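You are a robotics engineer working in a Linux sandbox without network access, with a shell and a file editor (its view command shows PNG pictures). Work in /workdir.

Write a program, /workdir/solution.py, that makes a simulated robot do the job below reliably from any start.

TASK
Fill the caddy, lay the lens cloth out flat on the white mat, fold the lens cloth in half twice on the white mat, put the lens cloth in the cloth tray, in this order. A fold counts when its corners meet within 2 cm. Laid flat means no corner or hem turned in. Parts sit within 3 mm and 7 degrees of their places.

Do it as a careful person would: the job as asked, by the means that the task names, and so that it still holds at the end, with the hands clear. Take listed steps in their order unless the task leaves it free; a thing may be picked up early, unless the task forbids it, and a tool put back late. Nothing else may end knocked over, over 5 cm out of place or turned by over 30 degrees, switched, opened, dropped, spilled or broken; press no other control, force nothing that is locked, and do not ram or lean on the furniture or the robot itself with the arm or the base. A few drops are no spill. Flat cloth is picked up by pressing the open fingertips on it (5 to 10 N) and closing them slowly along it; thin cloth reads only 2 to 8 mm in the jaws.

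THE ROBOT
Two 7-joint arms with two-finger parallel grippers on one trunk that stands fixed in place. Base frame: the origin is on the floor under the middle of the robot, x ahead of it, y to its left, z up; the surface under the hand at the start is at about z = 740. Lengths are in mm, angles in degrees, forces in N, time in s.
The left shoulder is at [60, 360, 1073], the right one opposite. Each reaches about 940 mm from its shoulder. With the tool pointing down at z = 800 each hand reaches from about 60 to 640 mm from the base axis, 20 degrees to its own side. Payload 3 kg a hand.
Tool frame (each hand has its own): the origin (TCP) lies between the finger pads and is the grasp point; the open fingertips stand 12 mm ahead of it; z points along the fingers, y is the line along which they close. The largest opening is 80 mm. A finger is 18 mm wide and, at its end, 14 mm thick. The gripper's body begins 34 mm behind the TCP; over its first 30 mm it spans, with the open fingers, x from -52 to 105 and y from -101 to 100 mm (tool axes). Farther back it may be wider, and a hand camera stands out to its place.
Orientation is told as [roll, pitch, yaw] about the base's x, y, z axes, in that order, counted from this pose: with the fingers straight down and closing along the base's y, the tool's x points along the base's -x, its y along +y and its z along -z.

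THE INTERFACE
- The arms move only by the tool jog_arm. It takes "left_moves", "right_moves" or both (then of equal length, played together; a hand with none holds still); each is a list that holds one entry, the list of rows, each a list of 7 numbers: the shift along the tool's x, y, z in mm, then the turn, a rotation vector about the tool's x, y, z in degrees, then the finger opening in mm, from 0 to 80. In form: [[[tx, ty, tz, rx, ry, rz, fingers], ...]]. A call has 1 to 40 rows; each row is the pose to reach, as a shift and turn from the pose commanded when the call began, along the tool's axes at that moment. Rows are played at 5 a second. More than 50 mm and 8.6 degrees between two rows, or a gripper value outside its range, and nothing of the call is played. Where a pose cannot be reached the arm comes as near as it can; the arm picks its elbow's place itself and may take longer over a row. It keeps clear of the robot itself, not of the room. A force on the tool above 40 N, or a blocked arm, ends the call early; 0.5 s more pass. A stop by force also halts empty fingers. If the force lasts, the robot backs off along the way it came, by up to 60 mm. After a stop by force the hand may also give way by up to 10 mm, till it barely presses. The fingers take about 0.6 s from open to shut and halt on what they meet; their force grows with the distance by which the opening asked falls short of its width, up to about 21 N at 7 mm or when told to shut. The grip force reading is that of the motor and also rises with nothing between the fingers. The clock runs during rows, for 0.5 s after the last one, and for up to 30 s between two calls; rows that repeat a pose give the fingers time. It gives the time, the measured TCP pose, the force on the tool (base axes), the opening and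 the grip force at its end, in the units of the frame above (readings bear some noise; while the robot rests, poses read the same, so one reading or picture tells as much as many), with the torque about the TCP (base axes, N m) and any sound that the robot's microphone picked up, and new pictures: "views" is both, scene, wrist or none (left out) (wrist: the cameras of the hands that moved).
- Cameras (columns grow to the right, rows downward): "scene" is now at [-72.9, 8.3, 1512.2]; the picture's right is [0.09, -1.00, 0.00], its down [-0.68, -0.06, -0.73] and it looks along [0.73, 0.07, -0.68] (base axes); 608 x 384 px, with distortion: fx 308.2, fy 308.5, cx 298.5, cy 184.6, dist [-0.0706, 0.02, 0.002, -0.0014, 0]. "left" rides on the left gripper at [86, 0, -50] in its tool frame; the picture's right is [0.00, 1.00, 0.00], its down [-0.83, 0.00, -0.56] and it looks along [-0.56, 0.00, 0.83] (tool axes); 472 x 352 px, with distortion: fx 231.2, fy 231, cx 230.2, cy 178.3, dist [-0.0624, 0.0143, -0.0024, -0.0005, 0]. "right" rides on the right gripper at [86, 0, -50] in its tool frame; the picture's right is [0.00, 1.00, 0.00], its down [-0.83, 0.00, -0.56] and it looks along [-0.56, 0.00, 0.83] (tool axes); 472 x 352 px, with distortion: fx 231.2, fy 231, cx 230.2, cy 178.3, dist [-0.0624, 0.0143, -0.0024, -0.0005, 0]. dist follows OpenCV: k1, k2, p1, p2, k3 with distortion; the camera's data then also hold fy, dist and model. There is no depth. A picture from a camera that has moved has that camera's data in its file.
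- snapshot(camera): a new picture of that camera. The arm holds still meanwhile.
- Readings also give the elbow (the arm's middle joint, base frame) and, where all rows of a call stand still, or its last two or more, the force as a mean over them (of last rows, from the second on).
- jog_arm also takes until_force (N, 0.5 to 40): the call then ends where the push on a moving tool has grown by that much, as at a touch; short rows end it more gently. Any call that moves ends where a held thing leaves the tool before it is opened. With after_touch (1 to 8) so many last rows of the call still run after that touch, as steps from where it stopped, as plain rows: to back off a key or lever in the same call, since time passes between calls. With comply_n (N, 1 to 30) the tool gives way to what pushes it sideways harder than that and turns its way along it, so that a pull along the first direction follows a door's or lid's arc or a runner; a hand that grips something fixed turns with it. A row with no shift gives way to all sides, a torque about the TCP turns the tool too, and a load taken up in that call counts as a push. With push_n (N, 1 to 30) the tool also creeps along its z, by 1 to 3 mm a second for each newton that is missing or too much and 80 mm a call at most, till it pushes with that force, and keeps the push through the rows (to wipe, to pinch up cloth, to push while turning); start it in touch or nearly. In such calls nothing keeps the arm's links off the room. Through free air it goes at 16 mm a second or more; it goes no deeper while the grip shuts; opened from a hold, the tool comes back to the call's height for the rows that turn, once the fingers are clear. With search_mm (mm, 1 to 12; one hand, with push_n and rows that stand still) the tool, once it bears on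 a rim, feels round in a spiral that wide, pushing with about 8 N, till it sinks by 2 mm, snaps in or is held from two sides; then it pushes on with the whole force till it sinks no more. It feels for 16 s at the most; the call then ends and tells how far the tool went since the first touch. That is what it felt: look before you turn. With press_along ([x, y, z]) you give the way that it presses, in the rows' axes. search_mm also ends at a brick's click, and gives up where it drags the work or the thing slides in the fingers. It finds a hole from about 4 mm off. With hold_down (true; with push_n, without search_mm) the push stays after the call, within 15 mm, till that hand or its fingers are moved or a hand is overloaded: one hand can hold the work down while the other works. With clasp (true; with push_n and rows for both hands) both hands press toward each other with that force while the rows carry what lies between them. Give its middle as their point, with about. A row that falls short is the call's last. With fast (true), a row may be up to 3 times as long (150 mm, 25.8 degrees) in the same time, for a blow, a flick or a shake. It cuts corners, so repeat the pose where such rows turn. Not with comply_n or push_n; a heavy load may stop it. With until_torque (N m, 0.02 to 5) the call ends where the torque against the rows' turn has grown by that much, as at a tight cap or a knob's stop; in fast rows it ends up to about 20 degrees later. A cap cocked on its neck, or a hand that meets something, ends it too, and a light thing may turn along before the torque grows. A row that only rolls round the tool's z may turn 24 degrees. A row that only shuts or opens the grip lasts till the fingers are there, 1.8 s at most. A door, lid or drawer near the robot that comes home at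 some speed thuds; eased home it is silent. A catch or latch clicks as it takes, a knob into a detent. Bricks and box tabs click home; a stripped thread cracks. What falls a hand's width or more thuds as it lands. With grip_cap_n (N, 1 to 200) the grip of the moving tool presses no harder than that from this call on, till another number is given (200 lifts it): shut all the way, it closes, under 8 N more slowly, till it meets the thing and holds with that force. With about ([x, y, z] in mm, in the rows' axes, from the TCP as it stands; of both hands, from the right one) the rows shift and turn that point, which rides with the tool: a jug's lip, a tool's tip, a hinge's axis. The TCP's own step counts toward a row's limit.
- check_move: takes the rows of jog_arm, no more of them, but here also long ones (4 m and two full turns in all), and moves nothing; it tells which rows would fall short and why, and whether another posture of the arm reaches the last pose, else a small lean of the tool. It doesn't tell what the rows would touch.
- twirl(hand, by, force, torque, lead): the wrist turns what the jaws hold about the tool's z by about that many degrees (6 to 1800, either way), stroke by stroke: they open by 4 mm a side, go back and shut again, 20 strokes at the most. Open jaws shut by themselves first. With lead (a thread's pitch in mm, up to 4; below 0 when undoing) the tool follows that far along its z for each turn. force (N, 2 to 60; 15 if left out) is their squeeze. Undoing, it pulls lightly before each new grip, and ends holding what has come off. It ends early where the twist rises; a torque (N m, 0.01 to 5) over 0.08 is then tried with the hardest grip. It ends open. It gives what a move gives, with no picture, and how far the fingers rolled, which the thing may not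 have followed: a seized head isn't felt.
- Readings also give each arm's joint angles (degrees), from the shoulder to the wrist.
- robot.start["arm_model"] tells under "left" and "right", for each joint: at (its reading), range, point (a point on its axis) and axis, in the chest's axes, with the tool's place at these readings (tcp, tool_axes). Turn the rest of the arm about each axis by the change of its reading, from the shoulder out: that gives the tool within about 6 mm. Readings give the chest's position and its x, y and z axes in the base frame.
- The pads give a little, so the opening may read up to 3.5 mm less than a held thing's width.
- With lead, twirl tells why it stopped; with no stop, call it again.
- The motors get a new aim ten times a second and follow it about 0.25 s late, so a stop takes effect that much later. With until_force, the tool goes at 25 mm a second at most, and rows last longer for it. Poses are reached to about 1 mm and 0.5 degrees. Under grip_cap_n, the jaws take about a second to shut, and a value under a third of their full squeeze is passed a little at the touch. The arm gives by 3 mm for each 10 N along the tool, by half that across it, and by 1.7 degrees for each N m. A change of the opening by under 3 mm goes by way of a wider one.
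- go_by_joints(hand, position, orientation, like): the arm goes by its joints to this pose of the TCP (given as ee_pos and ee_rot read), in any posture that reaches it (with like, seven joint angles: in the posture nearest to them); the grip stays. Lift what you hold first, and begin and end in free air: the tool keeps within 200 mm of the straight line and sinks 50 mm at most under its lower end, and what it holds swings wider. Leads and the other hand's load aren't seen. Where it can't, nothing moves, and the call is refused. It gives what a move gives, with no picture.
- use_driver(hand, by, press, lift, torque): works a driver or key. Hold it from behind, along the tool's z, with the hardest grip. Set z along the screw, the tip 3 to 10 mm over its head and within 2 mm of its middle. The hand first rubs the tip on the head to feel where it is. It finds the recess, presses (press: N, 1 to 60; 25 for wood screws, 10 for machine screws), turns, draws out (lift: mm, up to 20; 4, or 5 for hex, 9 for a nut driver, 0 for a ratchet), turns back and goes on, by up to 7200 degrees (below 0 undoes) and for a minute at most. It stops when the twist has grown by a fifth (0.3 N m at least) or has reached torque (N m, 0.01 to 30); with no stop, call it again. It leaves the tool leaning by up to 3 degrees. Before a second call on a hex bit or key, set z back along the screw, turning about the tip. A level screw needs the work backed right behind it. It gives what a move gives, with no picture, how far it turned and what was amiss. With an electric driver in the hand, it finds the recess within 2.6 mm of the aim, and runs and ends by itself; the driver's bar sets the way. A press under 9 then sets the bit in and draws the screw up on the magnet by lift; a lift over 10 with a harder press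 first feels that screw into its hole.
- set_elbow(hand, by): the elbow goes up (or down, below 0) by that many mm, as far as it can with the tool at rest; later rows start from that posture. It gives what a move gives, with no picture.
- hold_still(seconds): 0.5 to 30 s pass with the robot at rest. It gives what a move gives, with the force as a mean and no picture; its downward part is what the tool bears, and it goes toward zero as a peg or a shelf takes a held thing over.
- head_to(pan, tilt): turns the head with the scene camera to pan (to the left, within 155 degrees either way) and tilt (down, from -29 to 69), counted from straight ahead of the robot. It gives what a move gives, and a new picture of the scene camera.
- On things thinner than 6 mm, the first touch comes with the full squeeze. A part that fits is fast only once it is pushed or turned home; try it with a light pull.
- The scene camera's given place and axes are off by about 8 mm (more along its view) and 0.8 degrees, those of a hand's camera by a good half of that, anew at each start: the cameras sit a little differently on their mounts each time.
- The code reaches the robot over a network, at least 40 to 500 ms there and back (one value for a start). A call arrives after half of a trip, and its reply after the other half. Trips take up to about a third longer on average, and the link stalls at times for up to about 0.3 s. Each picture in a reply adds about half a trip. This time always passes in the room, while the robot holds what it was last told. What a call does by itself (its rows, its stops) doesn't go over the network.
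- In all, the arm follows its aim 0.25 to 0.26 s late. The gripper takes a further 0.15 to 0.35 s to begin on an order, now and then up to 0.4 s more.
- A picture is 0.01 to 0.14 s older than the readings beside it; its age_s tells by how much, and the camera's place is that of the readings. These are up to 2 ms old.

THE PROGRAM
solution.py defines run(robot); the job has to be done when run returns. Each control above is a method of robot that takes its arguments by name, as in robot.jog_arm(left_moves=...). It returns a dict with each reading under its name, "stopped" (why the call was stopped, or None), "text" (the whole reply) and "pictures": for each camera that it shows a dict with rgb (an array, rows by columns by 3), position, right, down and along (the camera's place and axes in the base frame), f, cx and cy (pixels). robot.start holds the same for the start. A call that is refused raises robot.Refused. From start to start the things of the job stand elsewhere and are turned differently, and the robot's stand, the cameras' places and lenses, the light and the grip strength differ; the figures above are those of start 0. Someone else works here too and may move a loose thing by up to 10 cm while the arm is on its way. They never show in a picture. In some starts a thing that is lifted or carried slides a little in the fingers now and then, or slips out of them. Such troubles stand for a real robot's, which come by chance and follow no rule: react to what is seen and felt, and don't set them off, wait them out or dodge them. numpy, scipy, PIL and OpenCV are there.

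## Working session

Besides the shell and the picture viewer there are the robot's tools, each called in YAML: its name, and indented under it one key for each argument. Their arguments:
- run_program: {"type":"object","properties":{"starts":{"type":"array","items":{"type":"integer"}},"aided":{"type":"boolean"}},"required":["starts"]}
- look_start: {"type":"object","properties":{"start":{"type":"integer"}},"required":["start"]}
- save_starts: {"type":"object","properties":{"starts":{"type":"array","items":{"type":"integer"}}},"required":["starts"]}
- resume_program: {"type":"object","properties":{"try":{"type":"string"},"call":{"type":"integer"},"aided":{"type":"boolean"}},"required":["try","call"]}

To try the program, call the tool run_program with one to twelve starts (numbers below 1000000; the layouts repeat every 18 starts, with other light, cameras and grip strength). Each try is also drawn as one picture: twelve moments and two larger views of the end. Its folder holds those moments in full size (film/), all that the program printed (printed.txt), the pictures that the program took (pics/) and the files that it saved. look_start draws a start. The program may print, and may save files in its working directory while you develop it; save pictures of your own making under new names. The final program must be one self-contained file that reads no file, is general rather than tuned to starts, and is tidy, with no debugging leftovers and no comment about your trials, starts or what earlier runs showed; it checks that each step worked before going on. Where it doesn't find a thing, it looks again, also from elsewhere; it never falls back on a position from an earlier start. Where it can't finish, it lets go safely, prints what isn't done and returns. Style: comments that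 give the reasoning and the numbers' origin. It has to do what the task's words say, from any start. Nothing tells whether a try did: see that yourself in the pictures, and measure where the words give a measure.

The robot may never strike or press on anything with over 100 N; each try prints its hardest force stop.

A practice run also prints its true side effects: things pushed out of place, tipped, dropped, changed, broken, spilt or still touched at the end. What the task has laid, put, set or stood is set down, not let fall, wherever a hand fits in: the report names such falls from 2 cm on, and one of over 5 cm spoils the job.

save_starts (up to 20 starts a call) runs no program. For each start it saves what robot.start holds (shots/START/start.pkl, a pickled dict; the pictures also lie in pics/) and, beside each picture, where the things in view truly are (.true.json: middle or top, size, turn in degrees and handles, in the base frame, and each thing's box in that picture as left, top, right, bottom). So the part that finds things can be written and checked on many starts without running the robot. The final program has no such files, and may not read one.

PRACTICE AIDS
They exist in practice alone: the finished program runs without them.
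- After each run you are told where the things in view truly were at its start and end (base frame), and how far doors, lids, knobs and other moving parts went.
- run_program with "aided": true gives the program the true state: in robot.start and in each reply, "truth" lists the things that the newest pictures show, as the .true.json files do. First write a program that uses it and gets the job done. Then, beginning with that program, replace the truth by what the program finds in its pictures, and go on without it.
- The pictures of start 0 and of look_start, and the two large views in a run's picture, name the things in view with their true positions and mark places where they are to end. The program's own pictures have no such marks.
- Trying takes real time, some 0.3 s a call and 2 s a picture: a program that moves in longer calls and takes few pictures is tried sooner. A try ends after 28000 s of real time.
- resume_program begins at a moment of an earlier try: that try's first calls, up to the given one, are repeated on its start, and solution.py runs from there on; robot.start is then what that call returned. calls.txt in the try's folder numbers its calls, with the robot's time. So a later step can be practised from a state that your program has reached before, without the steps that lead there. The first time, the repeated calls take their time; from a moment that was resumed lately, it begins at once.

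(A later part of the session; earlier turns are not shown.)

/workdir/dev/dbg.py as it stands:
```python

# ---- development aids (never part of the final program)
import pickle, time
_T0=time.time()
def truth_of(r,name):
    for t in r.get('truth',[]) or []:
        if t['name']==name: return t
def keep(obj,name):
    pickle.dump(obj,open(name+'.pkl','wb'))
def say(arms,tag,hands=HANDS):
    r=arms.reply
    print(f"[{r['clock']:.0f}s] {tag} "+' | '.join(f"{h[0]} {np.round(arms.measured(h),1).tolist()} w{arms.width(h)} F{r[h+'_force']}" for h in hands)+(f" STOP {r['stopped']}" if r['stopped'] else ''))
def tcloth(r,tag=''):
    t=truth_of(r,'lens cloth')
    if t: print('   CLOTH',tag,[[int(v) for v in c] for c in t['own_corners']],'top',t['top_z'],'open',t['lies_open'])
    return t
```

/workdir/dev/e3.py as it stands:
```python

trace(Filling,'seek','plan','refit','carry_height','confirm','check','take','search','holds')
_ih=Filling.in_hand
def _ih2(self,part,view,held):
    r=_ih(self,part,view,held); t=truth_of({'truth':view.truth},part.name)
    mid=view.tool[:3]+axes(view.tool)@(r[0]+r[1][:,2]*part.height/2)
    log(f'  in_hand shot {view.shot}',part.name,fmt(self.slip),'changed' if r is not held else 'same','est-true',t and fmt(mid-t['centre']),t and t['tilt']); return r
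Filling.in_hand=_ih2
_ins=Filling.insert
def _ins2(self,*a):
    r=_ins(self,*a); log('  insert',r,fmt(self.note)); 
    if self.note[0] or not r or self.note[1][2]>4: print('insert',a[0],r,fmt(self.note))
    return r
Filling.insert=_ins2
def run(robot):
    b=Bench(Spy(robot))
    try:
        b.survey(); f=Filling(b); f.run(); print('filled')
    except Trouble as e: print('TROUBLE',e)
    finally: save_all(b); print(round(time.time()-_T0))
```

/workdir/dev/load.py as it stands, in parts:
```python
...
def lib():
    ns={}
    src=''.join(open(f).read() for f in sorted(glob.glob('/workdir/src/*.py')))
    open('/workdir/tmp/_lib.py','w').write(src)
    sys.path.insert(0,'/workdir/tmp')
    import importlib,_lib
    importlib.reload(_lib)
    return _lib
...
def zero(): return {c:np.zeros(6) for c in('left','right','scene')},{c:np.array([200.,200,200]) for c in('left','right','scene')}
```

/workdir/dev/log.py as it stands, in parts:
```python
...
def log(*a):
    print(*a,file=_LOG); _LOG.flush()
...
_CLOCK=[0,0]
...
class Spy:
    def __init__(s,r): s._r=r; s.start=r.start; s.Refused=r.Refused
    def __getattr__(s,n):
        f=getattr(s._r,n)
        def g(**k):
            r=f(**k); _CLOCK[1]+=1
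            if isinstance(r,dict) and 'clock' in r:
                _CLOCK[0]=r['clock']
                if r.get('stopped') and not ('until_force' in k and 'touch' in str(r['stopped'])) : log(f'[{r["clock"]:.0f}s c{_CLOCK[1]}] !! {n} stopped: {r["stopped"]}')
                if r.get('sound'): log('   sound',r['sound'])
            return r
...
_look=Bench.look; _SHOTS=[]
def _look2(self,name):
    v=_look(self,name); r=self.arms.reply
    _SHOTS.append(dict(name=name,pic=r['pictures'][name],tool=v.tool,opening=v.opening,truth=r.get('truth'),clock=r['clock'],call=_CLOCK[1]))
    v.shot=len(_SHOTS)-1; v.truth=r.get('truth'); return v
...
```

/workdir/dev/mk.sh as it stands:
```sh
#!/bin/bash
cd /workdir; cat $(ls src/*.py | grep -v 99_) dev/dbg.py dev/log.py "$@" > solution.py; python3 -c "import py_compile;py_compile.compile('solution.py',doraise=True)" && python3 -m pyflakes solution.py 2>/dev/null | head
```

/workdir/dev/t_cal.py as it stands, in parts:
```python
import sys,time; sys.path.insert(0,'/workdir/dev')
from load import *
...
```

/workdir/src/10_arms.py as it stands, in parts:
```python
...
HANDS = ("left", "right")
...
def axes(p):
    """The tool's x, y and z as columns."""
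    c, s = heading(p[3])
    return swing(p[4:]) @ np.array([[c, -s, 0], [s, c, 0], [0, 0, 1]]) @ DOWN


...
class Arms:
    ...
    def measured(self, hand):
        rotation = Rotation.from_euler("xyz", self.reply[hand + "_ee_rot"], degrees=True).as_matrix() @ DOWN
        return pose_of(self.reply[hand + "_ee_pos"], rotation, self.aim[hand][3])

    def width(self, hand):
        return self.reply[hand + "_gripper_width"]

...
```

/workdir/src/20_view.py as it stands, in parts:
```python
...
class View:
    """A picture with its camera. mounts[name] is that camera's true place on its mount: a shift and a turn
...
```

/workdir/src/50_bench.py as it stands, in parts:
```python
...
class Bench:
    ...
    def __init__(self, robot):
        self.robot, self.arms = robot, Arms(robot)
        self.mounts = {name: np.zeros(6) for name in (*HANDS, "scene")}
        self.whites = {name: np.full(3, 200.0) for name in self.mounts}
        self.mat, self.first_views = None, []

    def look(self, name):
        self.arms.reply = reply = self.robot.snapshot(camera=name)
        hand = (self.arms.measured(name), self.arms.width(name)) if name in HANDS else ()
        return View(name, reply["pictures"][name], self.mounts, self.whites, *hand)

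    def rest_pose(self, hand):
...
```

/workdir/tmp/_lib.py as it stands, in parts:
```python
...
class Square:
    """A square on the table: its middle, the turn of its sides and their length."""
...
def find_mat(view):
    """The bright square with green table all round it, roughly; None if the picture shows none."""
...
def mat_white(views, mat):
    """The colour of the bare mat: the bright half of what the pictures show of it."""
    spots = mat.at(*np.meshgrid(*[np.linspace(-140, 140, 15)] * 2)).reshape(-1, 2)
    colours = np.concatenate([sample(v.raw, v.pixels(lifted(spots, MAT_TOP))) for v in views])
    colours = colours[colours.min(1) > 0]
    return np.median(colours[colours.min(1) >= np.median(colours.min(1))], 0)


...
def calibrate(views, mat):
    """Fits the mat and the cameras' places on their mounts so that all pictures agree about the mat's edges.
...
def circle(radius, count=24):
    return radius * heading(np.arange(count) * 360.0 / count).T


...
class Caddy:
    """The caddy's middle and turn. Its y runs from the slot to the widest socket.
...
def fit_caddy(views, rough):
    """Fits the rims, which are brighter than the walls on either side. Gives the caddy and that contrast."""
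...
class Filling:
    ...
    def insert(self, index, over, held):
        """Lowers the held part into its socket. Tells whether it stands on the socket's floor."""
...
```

```bash
cd /workdir; python3 - <<'E'
import pickle,glob
for f in sorted(glob.glob('runs/00[5-9]*/*.pkl'))[:2]:
    r=pickle.load(open(f,'rb')); print(f,list(r.keys())); print(r.get('text')); 
    for k,p in r['pictures'].items(): print(k,{a:b for a,b in p.items() if a!='rgb'})
import numpy as np
from scipy.spatial.transform import Rotation as R
for s in range(0,18,4):
    r=pickle.load(open(f'shots/{s}/start.pkl','rb'))
    for h in ('left','right'):
        p=r['pictures'][h]; T=R.from_euler('xyz',r[h+'_ee_rot'],degrees=True).as_matrix()@np.diag([-1,1,-1.])
        print(s,h,np.round(T.T@(np.array(p['position'])-r[h+'_ee_pos']),1),np.round(T.T@p['along'],3),np.round(T.T@p['right'],3))
E
```

```text
runs/005_start0/10_scene.pkl ['stopped', 'text', 'taken', 'truth', 'pictures']
taken
scene {'position': array([ -72.9,    8.3, 1512.2]), 'right': array([ 0.0908, -0.9959,  0.    ]), 'down': array([-0.6777, -0.0618, -0.7327]), 'along': array([ 0.7297,  0.0665, -0.6805]), 'f': 308.2, 'cx': 298.5, 'cy': 184.6, 'fy': 308.5, 'dist': array([-0.0706,  0.02  ,  0.002 , -0.0014,  0.    ]), 'model': 'radial', 'age_s': 0.034}
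runs/005_start0/11_left.pkl ['stopped', 'text', 'taken', 'truth', 'pictures']
taken
left {'position': array([ 584.2,   21. , 1300.6]), 'right': array([-0.9073,  0.4206, -0.0019]), 'down': array([0.3464, 0.7498, 0.5638]), 'along': array([ 0.2386,  0.5109, -0.8259]), 'f': 231.2, 'cx': 230.2, 'cy': 178.3, 'fy': 231.0, 'dist': array([-0.0624,  0.0143, -0.0024, -0.0005,  0.    ]), 'model': 'radial', 'age_s': 0.022}
0 left [ 86.1  -1.  -50.5] [-0.562  0.001  0.827] [0.002 1.    0.   ]
0 right [ 86.    0.7 -50.6] [-0.562  0.001  0.827] [0.002 1.    0.   ]
4 left [ 87.   -0.4 -50.3] [-0.562  0.     0.827] [0.001 1.    0.   ]
4 right [ 85.5  -0.1 -50.5] [-0.562 -0.     0.827] [0.001 1.    0.001]
8 left [ 86.3  -0.8 -50.5] [-0.561 -0.001  0.828] [-0.     1.     0.001]
8 right [ 85.4   0.8 -50.7] [-0.562 -0.     0.827] [0.001 1.    0.001]
12 left [ 86.4   0.8 -50.4] [-0.561 -0.     0.828] [-0.001  1.     0.   ]
12 right [ 86.4  -0.9 -50.7] [-0.56  -0.001  0.828] [-0.001  1.     0.   ]
16 left [ 85.7  -0.6 -50.3] [-0.562  0.001  0.828] [ 0.     1.    -0.001]
16 right [ 85.9   1.  -50.8] [-0.561  0.001  0.828] [ 0.     1.    -0.002]
```

```bash
cd /workdir; cat dev/load.py; python3 - <<'E'
import sys; sys.path.insert(0,'dev')
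from load import *
import pickle,numpy as np
L=lib()
g=L if isinstance(L,dict) else vars(L)
for s in (0,5,9):
    d=pickle.load(open(f'runs/015_start{s}/data.pkl','rb'))
    for k,(c,p,t,m) in d.items():
        if c=='left':
            T=g['axes'](m); print(s,k,np.round(T.T@(np.array(p['position'])-m[:3]),1),np.round(np.array(p['position'])-m[:3]-T@[86,0,-50],1),np.round(T.T@p['along'],3),round(m[3]))
E
```

```text
import sys,json,glob,pickle,os
import numpy as np,cv2
sys.path.insert(0,'/workdir')
def lib():
    ns={}
    src=''.join(open(f).read() for f in sorted(glob.glob('/workdir/src/*.py')))
    open('/workdir/tmp/_lib.py','w').write(src)
    sys.path.insert(0,'/workdir/tmp')
    import importlib,_lib
    importlib.reload(_lib)
    return _lib
def pic(path):
    base=path.rsplit('.',1)[0] if path.endswith(('.png','.json')) else path
    d=json.load(open(base+'.json')); d['rgb']=cv2.imread(base+'.png')[...,::-1].copy()
    return d
def camname(path): return os.path.basename(path).split('.')[0].split('_')[-1]
def zero(): return {c:np.zeros(6) for c in('left','right','scene')},{c:np.array([200.,200,200]) for c in('left','right','scene')}
0 l0 [ 85.6   0.1 -50.3] [ 0.1 -0.4  0.4] [-0.562  0.001  0.827] -90
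0 l1 [ 85.9  -0.5 -50.2] [ 0.1 -0.5  0.2] [-0.562  0.001  0.827] 0
0 l2 [ 86.8  -0.6 -50.4] [ 0.1 -1.   0.4] [-0.563  0.002  0.826] 56
0 k0 [ 86.2  -1.  -50.3] [-0.2 -1.   0.3] [-0.561  0.002  0.828] 0
0 k1 [ 86.1  -1.1 -50.2] [-0.1 -1.1  0.2] [-0.562  0.002  0.827] 0
0 k2 [ 85.4   0.1 -50.2] [ 0.1 -0.6  0.2] [-0.563  0.     0.827] -90
0 air blower [ 85.4   0.2 -50.2] [ 0.3 -0.6  0.2] [-0.563 -0.     0.827] -90
0 fluid bottle [ 85.7  -0.1 -50.3] [ 0.  -0.3  0.3] [-0.563  0.     0.827] -60
0 swab tube [ 85.7  -0.9 -50.4] [-0.2 -0.9  0.4] [-0.563  0.001  0.827] -30
0 dust brush [ 86.3  -1.1 -50.6] [-0.3 -1.1  0.7] [-0.562  0.001  0.827] 0
0 tissue pack [ 86.3  -1.  -50.3] [-0.3 -1.   0.4] [-0.561  0.001  0.828] 0
5 l0 [ 86.2  -0.4 -50.2] [-0.4  0.2  0.2] [-0.563 -0.001  0.827] -90
5 l1 [ 86.6   0.5 -50.4] [-0.6  0.5  0.4] [-0.562 -0.001  0.827] 0
5 l2 [ 86.5   0.6 -50.5] [-0.8 -0.2  0.5] [-0.561  0.001  0.828] 64
5 k0 [ 86.6   0.  -50.2] [-0.6  0.   0.2] [-0.562 -0.     0.827] 0
5 k1 [ 86.8   0.3 -50. ] [-0.8  0.3  0. ] [-0.562  0.     0.827] 0
5 k2 [ 86.3  -0.7 -50.4] [-0.7  0.3  0.4] [-0.563  0.001  0.826] -90
5 air blower [ 86.1  -0.5 -50.2] [-0.5  0.1  0.2] [-0.563 -0.001  0.826] -90
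5 fluid bottle [ 86.3  -0.5 -50.4] [-0.6  0.1  0.5] [-0.562 -0.     0.827] -60
5 swab tube [ 86.1  -1.1 -50.4] [-0.6 -0.9  0.5] [-0.562 -0.     0.827] -30
5 dust brush [ 86.5  -0.  -50.1] [-0.5 -0.   0.2] [-0.561  0.001  0.828] 0
5 tissue pack [ 86.6   0.2 -50.6] [-0.6  0.2  0.7] [-0.562 -0.     0.827] 0
9 l0 [ 86.4   0.5 -50. ] [0.6 0.4 0. ] [-0.564  0.     0.826] -90
9 l1 [ 85.6   0.5 -50.3] [0.4 0.5 0.4] [-0.563 -0.001  0.826] 0
9 l2 [ 85.4  -0.6 -50.3] [0.8 0.3 0.3] [-0.562  0.     0.827] 64
9 k0 [ 85.2   0.3 -50.3] [0.8 0.3 0.3] [-0.562 -0.001  0.827] 0
9 k1 [ 85.7   0.2 -50.4] [0.3 0.2 0.4] [-0.562 -0.001  0.827] 0
9 k2 [ 86.9   0.9 -50.4] [0.9 0.9 0.4] [-0.564  0.002  0.826] -90
9 air blower [ 86.5   0.6 -50.4] [0.6 0.5 0.4] [-0.564  0.     0.826] -90
9 fluid bottle [ 86.2   0.7 -50.3] [0.5 0.5 0.3] [-0.564 -0.     0.826] -60
9 swab tube [ 85.9   0.3 -50.3] [0.2 0.2 0.3] [-0.563 -0.001  0.827] -30
9 dust brush [ 85.5   0.3 -50.4] [0.5 0.3 0.4] [-0.563 -0.001  0.827] 0
9 tissue pack [ 85.6   0.1 -50.2] [0.4 0.1 0.2] [-0.562 -0.001  0.827] 0
```

```bash
cd /workdir; python3 - <<'E'
import re
s=open('src/50_bench.py').read()
s=s.replace('''        self.arms.reply = reply = self.robot.snapshot(camera=name)
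        hand = (self.arms.measured(name), self.arms.width(name)) if name in HANDS else ()
        return View(name, reply["pictures"][name], self.mounts, self.whites, *hand)
''','''        picture = self.robot.snapshot(camera=name)["pictures"][name]
        hand = (self.arms.measured(name), self.arms.width(name)) if name in HANDS else ()
        return View(name, picture, self.mounts, self.whites, *hand)
''')
open('src/50_bench.py','w').write(s)
s=open('dev/log.py').read()
s=s.replace('''    def __init__(s,r): s._r=r; s.start=r.start; s.Refused=r.Refused
''','''    def __init__(s,r): s._r=r; s.start=r.start; s.Refused=r.Refused; s.last=None
''').replace('''r=f(**k); _CLOCK[1]+=1
''','''r=f(**k); _CLOCK[1]+=1; s.last=r
''').replace("v=_look(self,name); r=self.arms.reply","v=_look(self,name); r=self.robot.last").replace("clock=r['clock'],call","clock=_CLOCK[0],call")
open('dev/log.py','w').write(s)
E
dev/mk.sh dev/e3.py
```

```text
(no output)
```

run_program:
  starts: [0,5]
  aided: true

```text
start 0: the program ran to its end; ended at 159 s after 105 calls; force stops 0; side effects: none; picture: runs/017_start0/film.png
truly, at the start (base frame, mm): air blower middle [728.0, 377.0, 794.0], turned 11.0 degrees; fluid bottle middle [697.0, 539.0, 782.0], turned 88.0 degrees; swab tube middle [704.0, 437.0, 780.0], turned -103.0 degrees; dust brush middle [677.0, 316.0, 773.0], turned 123.0 degrees; tissue pack middle [609.0, 508.0, 770.0], turned -55.0 degrees; lens cloth middle [636.0, -218.0, 760.0], its own corners [[706.0, -206.0, 741.0], [669.0, -293.0, 753.0], [651.0, -304.0, 744.0], [641.0, -154.0, 741.0]], 22% lying open; white mat top [740.0, 100.0, 742.0], turned -90.0 degrees; clean tray top [850.0, -239.0, 744.0], turned -83.0 degrees; cloth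 tray middle [850.0, -239.0, 750.0], turned -83.0 degrees
truly, at the end (base frame, mm): air blower middle [810.0, 507.0, 802.0], turned 11.0 degrees; fluid bottle middle [810.0, 453.0, 790.0], turned -108.0 degrees; swab tube middle [809.0, 406.0, 788.0], turned -103.0 degrees; dust brush middle [809.0, 363.0, 781.0], turned 123.0 degrees; tissue pack middle [809.0, 320.0, 778.0], turned 0.0 degrees; lens cloth middle [636.0, -218.0, 760.0], its own corners [[706.0, -206.0, 741.0], [669.0, -293.0, 753.0], [651.0, -304.0, 744.0], [641.0, -154.0, 741.0]], 22% lying open; white mat top [740.0, 100.0, 742.0], turned -90.0 degrees; clean tray top [850.0, -239.0, 744.0], turned -83.0 degrees; cloth tray middle [850.0, -239.0, 750.0], turned -83.0 degrees
TROUBLE the swab tube was not found
212

start 5: the program ran to its end; ended at 295 s after 168 calls; force stops 0; side effects: none; picture: runs/017_start5/film.png
truly, at the start (base frame, mm): air blower middle [642.0, 668.0, 794.0], turned 35.0 degrees; fluid bottle middle [718.0, 495.0, 782.0], turned -126.0 degrees; swab tube middle [817.0, 311.0, 782.0], turned 170.0 degrees; dust brush middle [635.0, 468.0, 773.0], turned 99.0 degrees; tissue pack middle [720.0, 579.0, 770.0], turned 85.0 degrees; lens cloth middle [632.0, -142.0, 761.0], its own corners [[696.0, -126.0, 741.0], [677.0, -214.0, 749.0], [604.0, -226.0, 750.0], [635.0, -77.0, 741.0]], 21% lying open; white mat top [740.0, 200.0, 742.0], turned -90.0 degrees; clean tray top [903.0, -111.0, 744.0], turned -86.0 degrees
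truly, at the end (base frame, mm): air blower middle [809.0, 606.0, 802.0], turned 37.0 degrees; fluid bottle middle [809.0, 551.0, 790.0], turned -139.0 degrees; swab tube middle [810.0, 505.0, 788.0], turned 171.0 degrees; dust brush middle [811.0, 462.0, 781.0], turned 89.0 degrees; tissue pack middle [720.0, 579.0, 770.0], turned 85.0 degrees; lens cloth middle [632.0, -142.0, 761.0], its own corners [[696.0, -126.0, 741.0], [677.0, -214.0, 749.0], [604.0, -226.0, 750.0], [635.0, -77.0, 741.0]], 21% lying open; white mat top [740.0, 200.0, 742.0], turned -90.0 degrees; clean tray top [903.0, -111.0, 744.0], turned -86.0 degrees; caddy middle [810.0, 513.0, 752.0], turned -89.0 degrees; leaflet middle [1043.0, 368.0, 873.0], turned -84.0 degrees
insert 0 True (0, [0.9, -1.0, 16.1], [-0.5, -0.6, 1.0])
insert 1 True (0, [0.0, -0.1, 14.8], [-0.3, 0.9, 0.3])
insert 2 True (0, [-0.6, 0.3, 16.3], [-0.2, -0.7, -0.2])
insert 3 False (2, [0.2, -0.5, 18.4], [-0.5, 1.9, -0.5])
insert 3 True (0, [-0.1, 0.1, 15.8], [0.9, 0.5, -0.5])
TROUBLE the dust brush is not in the caddy
352
```

```bash
cd /workdir; cut -c1-210 runs/017_start0/log.txt | head -90
```

```text
[22s c12] seek(air blower, (scene, left, right, left, right, left)) -> True
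[22s c12] seek(fluid bottle, (scene, left, right, left, right, left)) -> True
[22s c12] seek(swab tube, (scene, left, right, left, right, left)) -> True
[22s c12] seek(dust brush, (scene, left, right, left, right, left)) -> True
[22s c12] seek(tissue pack, (scene, left, right, left, right, left)) -> True
[22s c12] plan(0) -> ([727.2, 375.8, 828.0, 0.0, 0.0, 0.0], [809.1, 506.5, 834.0, 0.0, 0.0, 0.0], 28)
[27s c14] refit(air blower, left) -> True
[27s c14] plan(0) -> ([727.2, 376.2, 828.0, 0.0, 0.0, 0.0], [809.1, 506.5, 834.0, 0.0, 0.0, 0.0], 28)
[30s c16] refit(air blower, left, 6) -> True
[31s c18] holds() -> True
[31s c18] refit(air blower, left, 3) -> True
[31s c18] take(0) -> ([809.1, 506.5, 834.0, 0.0, 0.0, 0.0], ([-0.1, -0.6, 87.6], [[-1.0, -0.0, 0.0], [-0.0, 1.0, 0.0], [-0.0, 0.0, -1.0]]))
[31s c18] carry_height(air blower, [726.4, 376.6, 828.0, 0.0, 0.0, 0.0], [809.1, 506.5, 834.0, 0.0, 0.0, 0.0]) -> 771.60
[35s c19] holds() -> True
  in_hand shot 10 air blower (0.41, 0.45, [-4.9, -0.0, -3.3]) same est-true [-2.3, -0.9, 0.2] 0
[41s c24] !! jog_arm stopped: stopped in row 9 (left hand): the force on the tool changed by as much as was asked; the commanded pose now lies on the row's line, as far along as the tool got
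[41s c24] holds() -> True
  insert True (0, [-0.3, -0.8, 2.3], [0.3, 0.4, 0.9])
[44s c27] confirm(0, left) -> True
[44s c27] plan(1) -> ([696.8, 537.3, 794.0, -60.0, 10.0, -17.3], [809.3, 452.5, 800.0, 105.0, -5.2, 19.3], 50)
[48s c29] refit(fluid bottle, left) -> True
[48s c29] plan(1) -> ([697.7, 537.7, 794.0, -60.0, 10.0, -17.3], [809.3, 452.5, 800.0, 105.0, -5.2, 19.3], 50)
[51s c31] refit(fluid bottle, left, 6) -> True
[55s c35] holds() -> True
[55s c35] refit(fluid bottle, left, 3) -> True
[55s c35] take(1) -> ([809.3, 452.5, 800.0, 105.0, -5.2, 19.3], ([18.1, 0.4, 51.0], [[-0.5, 0.8, -0.3], [0.9, 0.5, -0.0], [0.2, -0.3, -0.9]]))
[55s c35] carry_height(fluid bottle, [696.8, 539.4, 794.0, -60.0, 10.0, -17.3], [809.3, 452.5, 800.0, 105.0, -5.2, 19.3]) -> 819.60
[63s c36] holds() -> True
  in_hand shot 15 fluid bottle (0.39, 0.50, [-0.4, 1.6, 0.6]) changed est-true [0.9, -2.8, 0.8] 0
[69s c41] !! jog_arm stopped: stopped in row 9 (left hand): the force on the tool changed by as much as was asked; the commanded pose now lies on the row's line, as far along as the tool got
[69s c41] holds() -> True
  insert True (0, [0.3, -0.7, 3.6], [-0.7, -0.2, -0.8])
[72s c44] confirm(1, left) -> True
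[72s c44] plan(2) -> ([703.4, 435.6, 808.0, 60.0, 0.0, 0.0], [809.4, 405.5, 814.0, 60.0, 0.0, 0.0], 43)
[76s c46] refit(swab tube, left) -> True
[76s c46] plan(2) -> ([703.4, 435.8, 808.0, 60.0, 0.0, 0.0], [809.4, 405.5, 814.0, 60.0, 0.0, 0.0], 43)
[79s c48] refit(swab tube, left, 6) -> True
[83s c52] holds() -> True
[83s c52] refit(swab tube, left, 3) -> True
[83s c52] take(2) -> ([809.4, 405.5, 814.0, 60.0, 0.0, 0.0], ([0.3, -0.5, 67.7], [[-0.5, -0.9, -0.0], [-0.9, 0.5, 0.0], [-0.0, 0.0, -1.0]]))
[83s c52] carry_height(swab tube, [703.2, 435.6, 808.0, 60.0, 0.0, 0.0], [809.4, 405.5, 814.0, 60.0, 0.0, 0.0]) -> 771.60
[86s c53] holds() -> True
  in_hand shot 20 swab tube (0.41, 0.48, [1.3, 2.3, -2.5]) changed est-true [0.3, 1.4, -2.3] 0
[90s c56] !! jog_arm stopped: stopped in row 9 (left hand): the force on the tool changed by as much as was asked; the commanded pose now lies on the row's line, as far along as the tool got
[90s c56] holds() -> True
  insert True (0, [0.5, 0.6, -0.3], [0.0, 0.3, -0.2])
[93s c59] confirm(2, left) -> True
[93s c59] plan(3) -> ([677.4, 315.3, 794.0, -60.0, -5.0, 8.7], [809.6, 362.5, 800.0, -60.0, -5.0, 8.7], 35)
[98s c61] refit(dust brush, left) -> True
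[98s c61] plan(3) -> ([677.4, 315.3, 794.0, -60.0, -5.0, 8.7], [809.6, 362.5, 800.0, -60.0, -5.0, 8.7], 35)
[101s c63] refit(dust brush, left, 6) -> True
[105s c67] holds() -> True
[105s c67] refit(dust brush, left, 3) -> True
[105s c67] take(3) -> ([809.6, 362.5, 800.0, -60.0, -5.0, 8.7], ([-9.6, -0.5, 53.0], [[-0.5, 0.8, 0.2], [0.9, 0.5, 0.0], [-0.1, 0.2, -1.0]]))
[105s c67] carry_height(dust brush, [677.2, 315.7, 794.0, -60.0, -5.0, 8.7], [809.6, 362.5, 800.0, -60.0, -5.0, 8.7]) -> 771.60
[108s c68] holds() -> True
  in_hand shot 25 dust brush (0.57, 0.64, [-0.3, 0.5, 1.8]) changed est-true [-1.1, 1.5, 1.9] 1
[114s c73] !! jog_arm stopped: stopped in row 9 (left hand): the force on the tool changed by as much as was asked; the commanded pose now lies on the row's line, as far along as the tool got
[114s c73] holds() -> True
  insert True (0, [0.1, 0.6, 4.0], [-0.3, -0.5, 0.3])
[117s c76] confirm(3, left) -> True
[117s c76] plan(4) -> ([609.2, 506.7, 792.0, -54.8, 0.0, -0.0], [809.7, 319.5, 798.0, 0.2, 0.0, 0.0], 36)
[120s c78] refit(tissue pack, left) -> True
[120s c78] plan(4) -> ([609.1, 508.0, 792.0, -54.2, 0.0, -0.0], [809.7, 319.5, 798.0, 0.2, 0.0, 0.0], 36)
[122s c80] refit(tissue pack, left, 6) -> True
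[126s c84] holds() -> True
[126s c84] refit(tissue pack, left, 3) -> True
[126s c84] take(4) -> ([809.7, 319.5, 798.0, 0.2, 0.0, 0.0], ([-0.3, -0.1, 51.5], [[1.0, 0.0, 0.0], [0.0, -1.0, -0.0], [0.0, 0.0, -1.0]]))
[126s c84] carry_height(tissue pack, [608.4, 508.8, 792.0, -54.2, 0.0, -0.0], [809.7, 319.5, 798.0, 0.2, 0.0, 0.0]) -> 819.60
[131s c85] holds() -> True
  in_hand shot 30 tissue pack (0.24, 0.44, [2.1, 0.0, -1.6]) changed est-true [1.6, -0.4, -1.3] 1
[138s c90] !! jog_arm stopped: stopped in row 9 (left hand): the force on the tool changed by as much as was asked; the commanded pose now lies on the row's line, as far along as the tool got
[138s c90] holds() -> True
  insert True (0, [0.8, 0.6, 1.0], [1.4, 0.0, -0.8])
[140s c93] confirm(4, left) -> True
[143s c95] confirm(0, left) -> True
[143s c95] confirm(1, left) -> True
[143s c95] confirm(2, left) -> False
[143s c95] confirm(3, left) -> True
[143s c95] confirm(4, left) -> False
[143s c95] check() -> False
[145s c97] seek(swab tube, (left)) -> False
[148s c99] seek(swab tube, (left)) -> False
[151s c101] seek(swab tube, (left)) -> False
[155s c103] seek(swab tube, (left)) -> False
[159s c105] seek(swab tube, (left)) -> False
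```

```bash
cd /workdir; grep -v "holds\|refit" runs/017_start5/log.txt | cut -c1-190 | head -90
```

```text
[21s c12] seek(air blower, (scene, left, right, left, right, left)) -> True
[21s c12] seek(fluid bottle, (scene, left, right, left, right, left)) -> True
[21s c12] seek(swab tube, (scene, left, right, left, right, left)) -> True
[21s c12] seek(dust brush, (scene, left, right, left, right, left)) -> True
[21s c12] seek(tissue pack, (scene, left, right, left, right, left)) -> True
[21s c12] plan(0) -> ([640.5, 666.9, 828.0, 0.0, 10.0, 0.0], [808.9, 607.1, 834.0, 0.0, 10.0, 0.0], 28)
[26s c14] plan(0) -> ([641.0, 668.2, 828.0, 0.0, 10.0, 0.0], [808.9, 607.1, 834.0, 0.0, 10.0, 0.0], 28)
[33s c20] take(0) -> ([808.9, 607.1, 834.0, 0.0, 10.0, 0.0], ([15.7, -0.4, 86.6], [[-1.0, -0.0, -0.2], [-0.0, 1.0, 0.0], [0.2, 0.0, -1.0]]))
[33s c20] carry_height(air blower, [639.6, 668.4, 828.0, 0.0, 10.0, 0.0], [808.9, 607.1, 834.0, 0.0, 10.0, 0.0]) -> 771.60
  in_hand shot 10 air blower (0.40, 0.48, [-7.9, -0.0, 0.1]) changed est-true [-0.3, -0.0, -1.1] 1
[42s c26] !! jog_arm stopped: stopped in row 4 (left hand): the force on the tool changed by as much as was asked; the commanded pose now lies on the row's line, as far along as the tool got
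[56s c27] !! jog_arm stopped: stopped in row 2 (left hand): it sank and bears again, or is held from two sides; the commanded pose is now the measured one
  insert True (0, [0.9, -1.0, 16.1], [-0.5, -0.6, 1.0])
[58s c30] confirm(0, left) -> True
[58s c30] plan(1) -> ([716.6, 495.5, 794.0, 105.0, -5.2, 19.3], [809.1, 553.1, 800.0, 90.0, 0.0, 20.0], 50)
[64s c32] plan(1) -> ([716.8, 495.8, 794.0, 105.0, -5.2, 19.3], [809.1, 553.1, 800.0, 90.0, 0.0, 20.0], 50)
[74s c40] take(1) -> None
[74s c40] plan(1) -> ([716.5, 497.0, 794.0, 105.0, -5.2, 19.3], [809.1, 553.1, 800.0, 90.0, 0.0, 20.0], 50)
[81s c46] take(1) -> ([809.1, 553.1, 800.0, 90.0, 0.0, 20.0], ([16.5, 1.0, 51.7], [[0.2, -0.9, -0.3], [-1.0, -0.3, -0.0], [-0.1, 0.3, -0.9]]))
[81s c46] carry_height(fluid bottle, [716.9, 494.6, 794.0, 105.0, -5.2, 19.3], [809.1, 553.1, 800.0, 90.0, 0.0, 20.0]) -> 771.60
  in_hand shot 17 fluid bottle (0.52, 0.55, [-0.0, -0.8, 0.3]) same est-true [-0.9, 1.4, 0.4] 0
[89s c51] !! jog_arm stopped: stopped in row 5 (left hand): the force on the tool changed by as much as was asked; the commanded pose now lies on the row's line, as far along as the tool got
[96s c52] !! jog_arm stopped: stopped in row 2 (left hand): it sank and bears again, or is held from two sides; the commanded pose is now the measured one
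  insert True (0, [0.0, -0.1, 14.8], [-0.3, 0.9, 0.3])
[98s c55] confirm(1, left) -> True
[98s c55] plan(2) -> ([816.4, 310.7, 810.0, 60.0, 0.0, 0.0], [809.2, 506.1, 814.0, 60.0, 0.0, 0.0], 43)
[102s c57] plan(2) -> ([816.7, 311.0, 810.0, 60.0, 0.0, 0.0], [809.2, 506.1, 814.0, 60.0, 0.0, 0.0], 43)
[108s c63] take(2) -> ([809.2, 506.1, 814.0, 60.0, 0.0, 0.0], ([0.2, 0.2, 68.0], [[-0.5, -0.9, 0.0], [-0.9, 0.5, 0.0], [-0.0, -0.0, -1.0]]))
[108s c63] carry_height(swab tube, [816.7, 311.3, 810.0, 60.0, 0.0, 0.0], [809.2, 506.1, 814.0, 60.0, 0.0, 0.0]) -> 771.60
  in_hand shot 22 swab tube (0.41, 0.46, [0.0, 0.0, 0.2]) changed est-true [-0.4, 0.9, -0.2] 1
[118s c69] !! jog_arm stopped: stopped in row 5 (left hand): the force on the tool changed by as much as was asked; the commanded pose now lies on the row's line, as far along as the tool go
[122s c70] !! jog_arm stopped: stopped in row 2 (left hand): it sank and bears again, or is held from two sides; the commanded pose is now the measured one
  insert True (0, [-0.6, 0.3, 16.3], [-0.2, -0.7, -0.2])
[125s c73] confirm(2, left) -> True
[125s c73] plan(3) -> ([635.0, 467.8, 794.0, -60.0, -5.0, 8.7], [809.4, 463.1, 800.0, -60.0, -5.0, 8.7], 35)
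[130s c75] plan(3) -> ([635.2, 467.3, 794.0, -60.0, -5.0, 8.7], [809.4, 463.1, 800.0, -60.0, -5.0, 8.7], 35)
[137s c81] take(3) -> ([809.4, 463.1, 800.0, -60.0, -5.0, 8.7], ([-9.2, -0.3, 53.6], [[-0.5, 0.9, 0.2], [0.9, 0.5, 0.0], [-0.1, 0.1, -1.0]]))
[137s c81] carry_height(dust brush, [635.2, 467.5, 794.0, -60.0, -5.0, 8.7], [809.4, 463.1, 800.0, -60.0, -5.0, 8.7]) -> 795.60
  in_hand shot 27 dust brush (0.47, 0.62, [-0.9, 1.6, 2.2]) changed est-true [-1.1, 1.8, 2.2] 1
[146s c87] !! jog_arm stopped: stopped in row 4 (left hand): the force on the tool changed by as much as was asked; the commanded pose now lies on the row's line, as far along as the tool go
[150s c88] !! jog_arm stopped: stopped in row 2 (left hand): it sank and bears again, or is held from two sides; the commanded pose is now the measured one
  in_hand shot 28 dust brush (0.49, 0.47, [3.2, -5.6, 2.0]) same est-true [-2.3, 1.1, 2.8] 3
[157s c94] !! jog_arm stopped: stopped in row 3 (left hand): the force on the tool changed by as much as was asked; the commanded pose now lies on the row's line, as far along as the tool go
[160s c95] !! jog_arm stopped: stopped in row 2 (left hand): it sank and bears again, or is held from two sides; the commanded pose is now the measured one
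  in_hand shot 29 dust brush (0.53, 0.56, [0.2, -0.3, 0.2]) same est-true [-2.0, 2.1, 2.8] 3
[167s c101] !! jog_arm stopped: stopped in row 4 (left hand): the force on the tool changed by as much as was asked; the commanded pose now lies on the row's line, as far along as the tool g
[172s c102] !! jog_arm stopped: stopped in row 2 (left hand): it sank and bears again, or is held from two sides; the commanded pose is now the measured one
  insert False (2, [0.2, -0.5, 18.4], [-0.5, 1.9, -0.5])
[176s c106] seek(dust brush, (left)) -> True
[176s c106] plan(3) -> ([811.9, 459.6, 794.0, 75.0, 5.2, 19.3], [809.4, 463.1, 800.0, 75.0, 5.2, 19.3], 35)
[182s c108] plan(3) -> ([812.5, 468.3, 794.0, -90.0, -0.0, 20.0], [809.4, 463.1, 800.0, -75.0, -5.2, 19.3], 35)
[190s c111] plan(3) -> ([810.2, 458.8, 794.0, 75.0, 5.2, 19.3], [809.4, 463.1, 800.0, 75.0, 5.2, 19.3], 35)
[197s c114] plan(3) -> ([812.4, 468.1, 794.0, -90.0, -0.0, 20.0], [809.4, 463.1, 800.0, -75.0, -5.2, 19.3], 35)
[208s c121] seek(dust brush, (left)) -> True
[208s c121] take(3) -> None
[208s c121] plan(3) -> ([810.5, 458.9, 794.0, 75.0, 5.2, 19.3], [809.4, 463.1, 800.0, 75.0, 5.2, 19.3], 35)
[216s c124] plan(3) -> ([812.0, 467.6, 794.0, -90.0, -0.0, 20.0], [809.4, 463.1, 800.0, -75.0, -5.2, 19.3], 35)
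[223s c127] plan(3) -> ([810.2, 458.4, 794.0, 75.0, 5.2, 19.3], [809.4, 463.1, 800.0, 75.0, 5.2, 19.3], 35)
[230s c130] plan(3) -> ([812.4, 468.4, 794.0, -90.0, -0.0, 20.0], [809.4, 463.1, 800.0, -75.0, -5.2, 19.3], 35)
[241s c137] seek(dust brush, (left)) -> False
[241s c137] take(3) -> None
[241s c137] plan(3) -> ([810.2, 458.8, 794.0, 75.0, 5.2, 19.3], [809.4, 463.1, 800.0, 75.0, 5.2, 19.3], 35)
[249s c140] plan(3) -> ([812.5, 468.2, 794.0, -90.0, -0.0, 20.0], [809.4, 463.1, 800.0, -75.0, -5.2, 19.3], 35)
[256s c143] plan(3) -> ([809.7, 457.9, 794.0, 75.0, 5.2, 19.3], [809.4, 463.1, 800.0, 75.0, 5.2, 19.3], 35)
[263s c146] plan(3) -> ([812.5, 468.0, 794.0, 90.0, 0.0, 20.0], [809.4, 463.1, 800.0, 75.0, 5.2, 19.3], 35)
[270s c152] seek(dust brush, (left)) -> True
[270s c152] take(3) -> None
[270s c152] plan(3) -> ([809.8, 467.2, 794.0, 90.0, 0.0, 20.0], [809.4, 463.1, 800.0, 75.0, 5.2, 19.3], 35)
[277s c158] take(3) -> ([809.4, 463.1, 800.0, 75.0, 5.2, 19.3], ([16.7, 0.2, 50.9], [[-0.0, -0.9, -0.3], [-1.0, 0.0, 0.0], [0.0, 0.3, -0.9]]))
[277s c158] carry_height(dust brush, [809.8, 468.2, 794.0, 90.0, 0.0, 20.0], [809.4, 463.1, 800.0, 75.0, 5.2, 19.3]) -> 771.60
  in_hand shot 51 dust brush (0.27, 0.49, [-2.0, -7.4, 6.7]) changed est-true [1.3, 6.8, -1.9] 2
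[285s c164] !! jog_arm stopped: stopped in row 5 (left hand): the force on the tool changed by as much as was asked; the commanded pose now lies on the row's line, as far along as the tool g
[292s c165] !! jog_arm stopped: stopped in row 2 (left hand): it sank and bears again, or is held from two sides; the commanded pose is now the measured one
  insert True (0, [-0.1, 0.1, 15.8], [0.9, 0.5, -0.5])
[295s c168] confirm(3, left) -> True
```

```bash
cd /workdir; cat > dev/shots.py <<'E'
import sys; sys.path.insert(0,'/workdir/dev')
from load import *
L=lib()
def load(run):
    d=pickle.load(open(f'/workdir/runs/{run}/all.pkl','rb'))
    vs=[]
    for i,s in enumerate(d['shots']):
        v=L.View(s['name'],s['pic'],d['mounts'],d['whites'],s['tool'],s['opening']); v.truth=s['truth']; v.shot=i; v.call=s['call']; v.clock=s['clock']; v.tag=s.get('tag'); vs.append(v)
    return vs,(L.Square(*d['mat']) if d['mat'] else None)
def tr(v,name):
    for t in v.truth or []:
        if t['name']==name: return t
def img(v,scale=1,label=None):
    im=np.clip(v.raw,0,255).astype(np.uint8)[...,::-1].copy()
    if scale!=1: im=cv2.resize(im,None,fx=scale,fy=scale,interpolation=cv2.INTER_CUBIC if scale>1 else cv2.INTER_AREA)
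    cv2.putText(im,label or f'{v.shot} {v.name} c{v.call}',(3,12),0,0.42,(0,255,255),1)
    return im
def dots(im,px,scale,col=(0,0,255),r=1):
    for p in np.reshape(px,(-1,2)): cv2.circle(im,(int(round((p[0]+.5)*scale-.5)),int(round((p[1]+.5)*scale-.5))),r,col,-1)
def sheet(ims,cols,out):
    h=max(i.shape[0] for i in ims); w=max(i.shape[1] for i in ims)
    rows=-(-len(ims)//cols); S=np.zeros((rows*h,cols*w,3),np.uint8)
    for k,i in enumerate(ims): S[k//cols*h:k//cols*h+i.shape[0],k%cols*w:k%cols*w+i.shape[1]]=i
    cv2.imwrite(out,S)
if __name__=='__main__':
    out,cols,scale=sys.argv[1],int(sys.argv[2]),float(sys.argv[3]); ims=[]
    for a in sys.argv[4:]:
        run,ids=a.split(':'); vs,_=load(run)
        for t in ids.split(','):
            r=range(int(t.split('-')[0]),min(int(t.split('-')[1])+1,len(vs))) if '-' in t[1:] else [int(t)]
            ims+=[img(vs[i],scale) for i in r]
    sheet(ims,cols,out)
E
python3 dev/shots.py tmp/a.png 3 1 017_start5:9,10,11,17,22,27 017_start0:30,31,32
```

```text
(no output)
```

View /workdir/tmp/a.png

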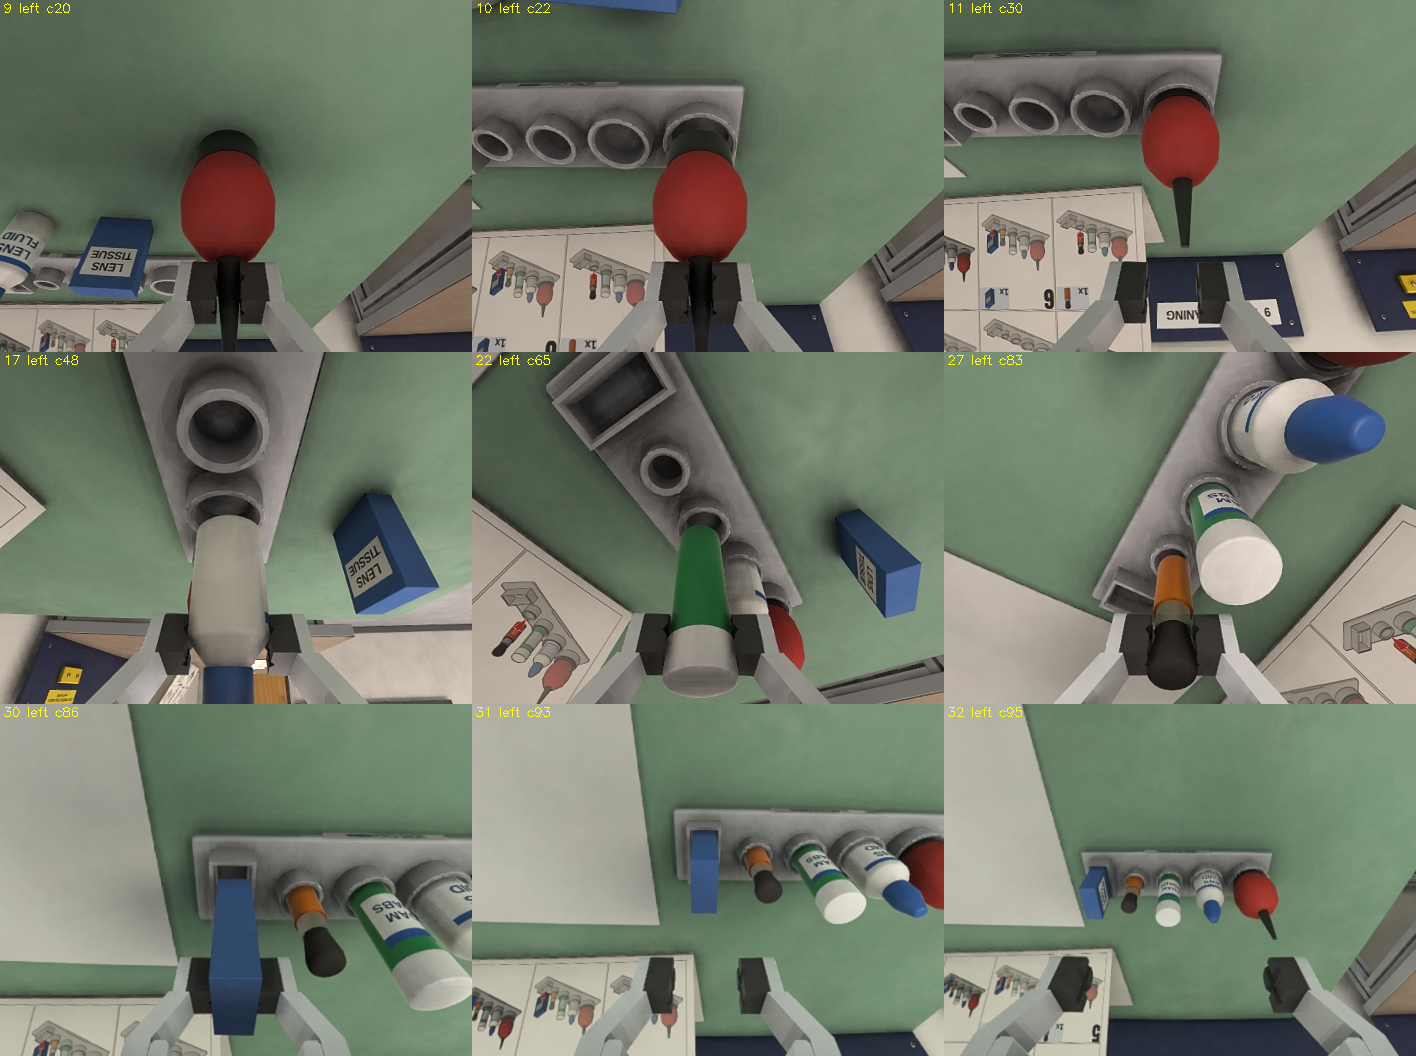

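```bash
cd /workdir; cat > dev/t_cal2.py <<'E'
import sys; sys.path.insert(0,'/workdir/dev')
from load import *
L=lib()
for f in sorted(glob.glob('/workdir/runs/015_start*/data.pkl')):
    d=pickle.load(open(f,'rb')); out=[]
    for mode in (0,1):
        m,w=zero()
        def mk(k):
            c,p,t,tool=d[k]; v=L.View(c,p,m,w,tool)
            if mode and tool is not None: v.given_place=tool[:3]+L.axes(tool)@[86,0,-50]
            return v
        vs=[mk(k) for k in('scene','l0','r0','l1','r1','l2')]
        mat=L.find_mat(vs[0])
        for n in w: w[n]=L.mat_white([v for v in vs if v.name==n],mat)
        mat,mis=L.calibrate(vs,mat)
        T=np.array([t for t in d['scene'][2] if t['name']=='white mat'][0]['top'][:2])
        K=T+[70,315]; r=[]
        for k in('k0','k2'):
            c,con=L.fit_caddy([mk(k)],L.Caddy(K,0)); r+=list(c.middle-K)
        out.append(f"{np.round(mat.middle-T,1)} s{mat.side:.1f} m{mis:.2f} K{np.round(r,1)}")
    print(f.split('/')[-2],' | '.join(out))
E
python3 dev/t_cal2.py
```

```text
015_start0 [-0.5 -0. ] s338.0 m0.08 K[-0.4 -0.6  0.  -0.6] | [-0.5 -0. ] s339.3 m0.07 K[-0.2  0.2 -0.2 -0.2]
015_start1 [-0.7  0.9] s340.6 m0.08 K[-0.4  0.9 -0.6  1.3] | [-0.6  0.5] s339.2 m0.06 K[-0.2  0.4 -0.8  0.2]
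015_start10 [-0.5 -0. ] s338.7 m0.08 K[0.2 0.6 0.4 0.2] | [-0.5  0.4] s339.1 m0.08 K[-0.6  0.6 -0.2  0.4]
015_start11 [-0.4 -0.3] s338.7 m0.08 K[ 0.  -0.2  0.4 -0.4] | [-0.3 -0.3] s339.2 m0.07 K[-0.2  0.4 -0.2 -0.4]
015_start13 [0.4 0.4] s340.8 m0.09 K[0.2 0.9 0.4 0.9] | [-0.1  0.5] s339.4 m0.07 K[-0.2  0.4 -0.2  0.4]
015_start14 [0.9 0.5] s341.2 m0.09 K[-0.2  0.9  0.   1.1] | [0.7 0.4] s339.7 m0.09 K[-0.2  0.   0.2  0.9]
015_start2 [-0.5  0.4] s339.7 m0.07 K[-0.7  0.9 -0.9  0.4] | [-0.2  0. ] s339.1 m0.07 K[-0.4  0.4 -0.4  0.2]
015_start5 [-0.6  0. ] s339.2 m0.09 K[-0.9  0.  -1.1  0. ] | [-0.4 -0.1] s339.0 m0.08 K[-0.4  0.4  0.   0. ]
015_start6 [-0.5 -0. ] s338.0 m0.06 K[ 0.4  0.   0.  -0.4] | [-0.2  0.3] s339.5 m0.06 K[ 0.   0.8 -0.2  0. ]
015_start7 [-0.4 -0.1] s337.9 m0.09 K[-0.6 -0.2 -0.6 -0.6] | [-0.2 -0.1] s339.0 m0.08 K[-0.4  0.4 -0.2  0. ]
015_start8 [-0.8 -0.3] s338.0 m0.08 K[-0.7 -0.2 -0.4 -0.4] | [-0.7 -0.2] s339.2 m0.06 K[-0.2  0.  -0.4 -0.4]
015_start9 [-0.  -0.9] s340.3 m0.07 K[ 0.9  0.   0.8 -0.8] | [-0.4 -0.7] s339.2 m0.09 K[ 0.  -0.4 -0.4 -1.5]
```

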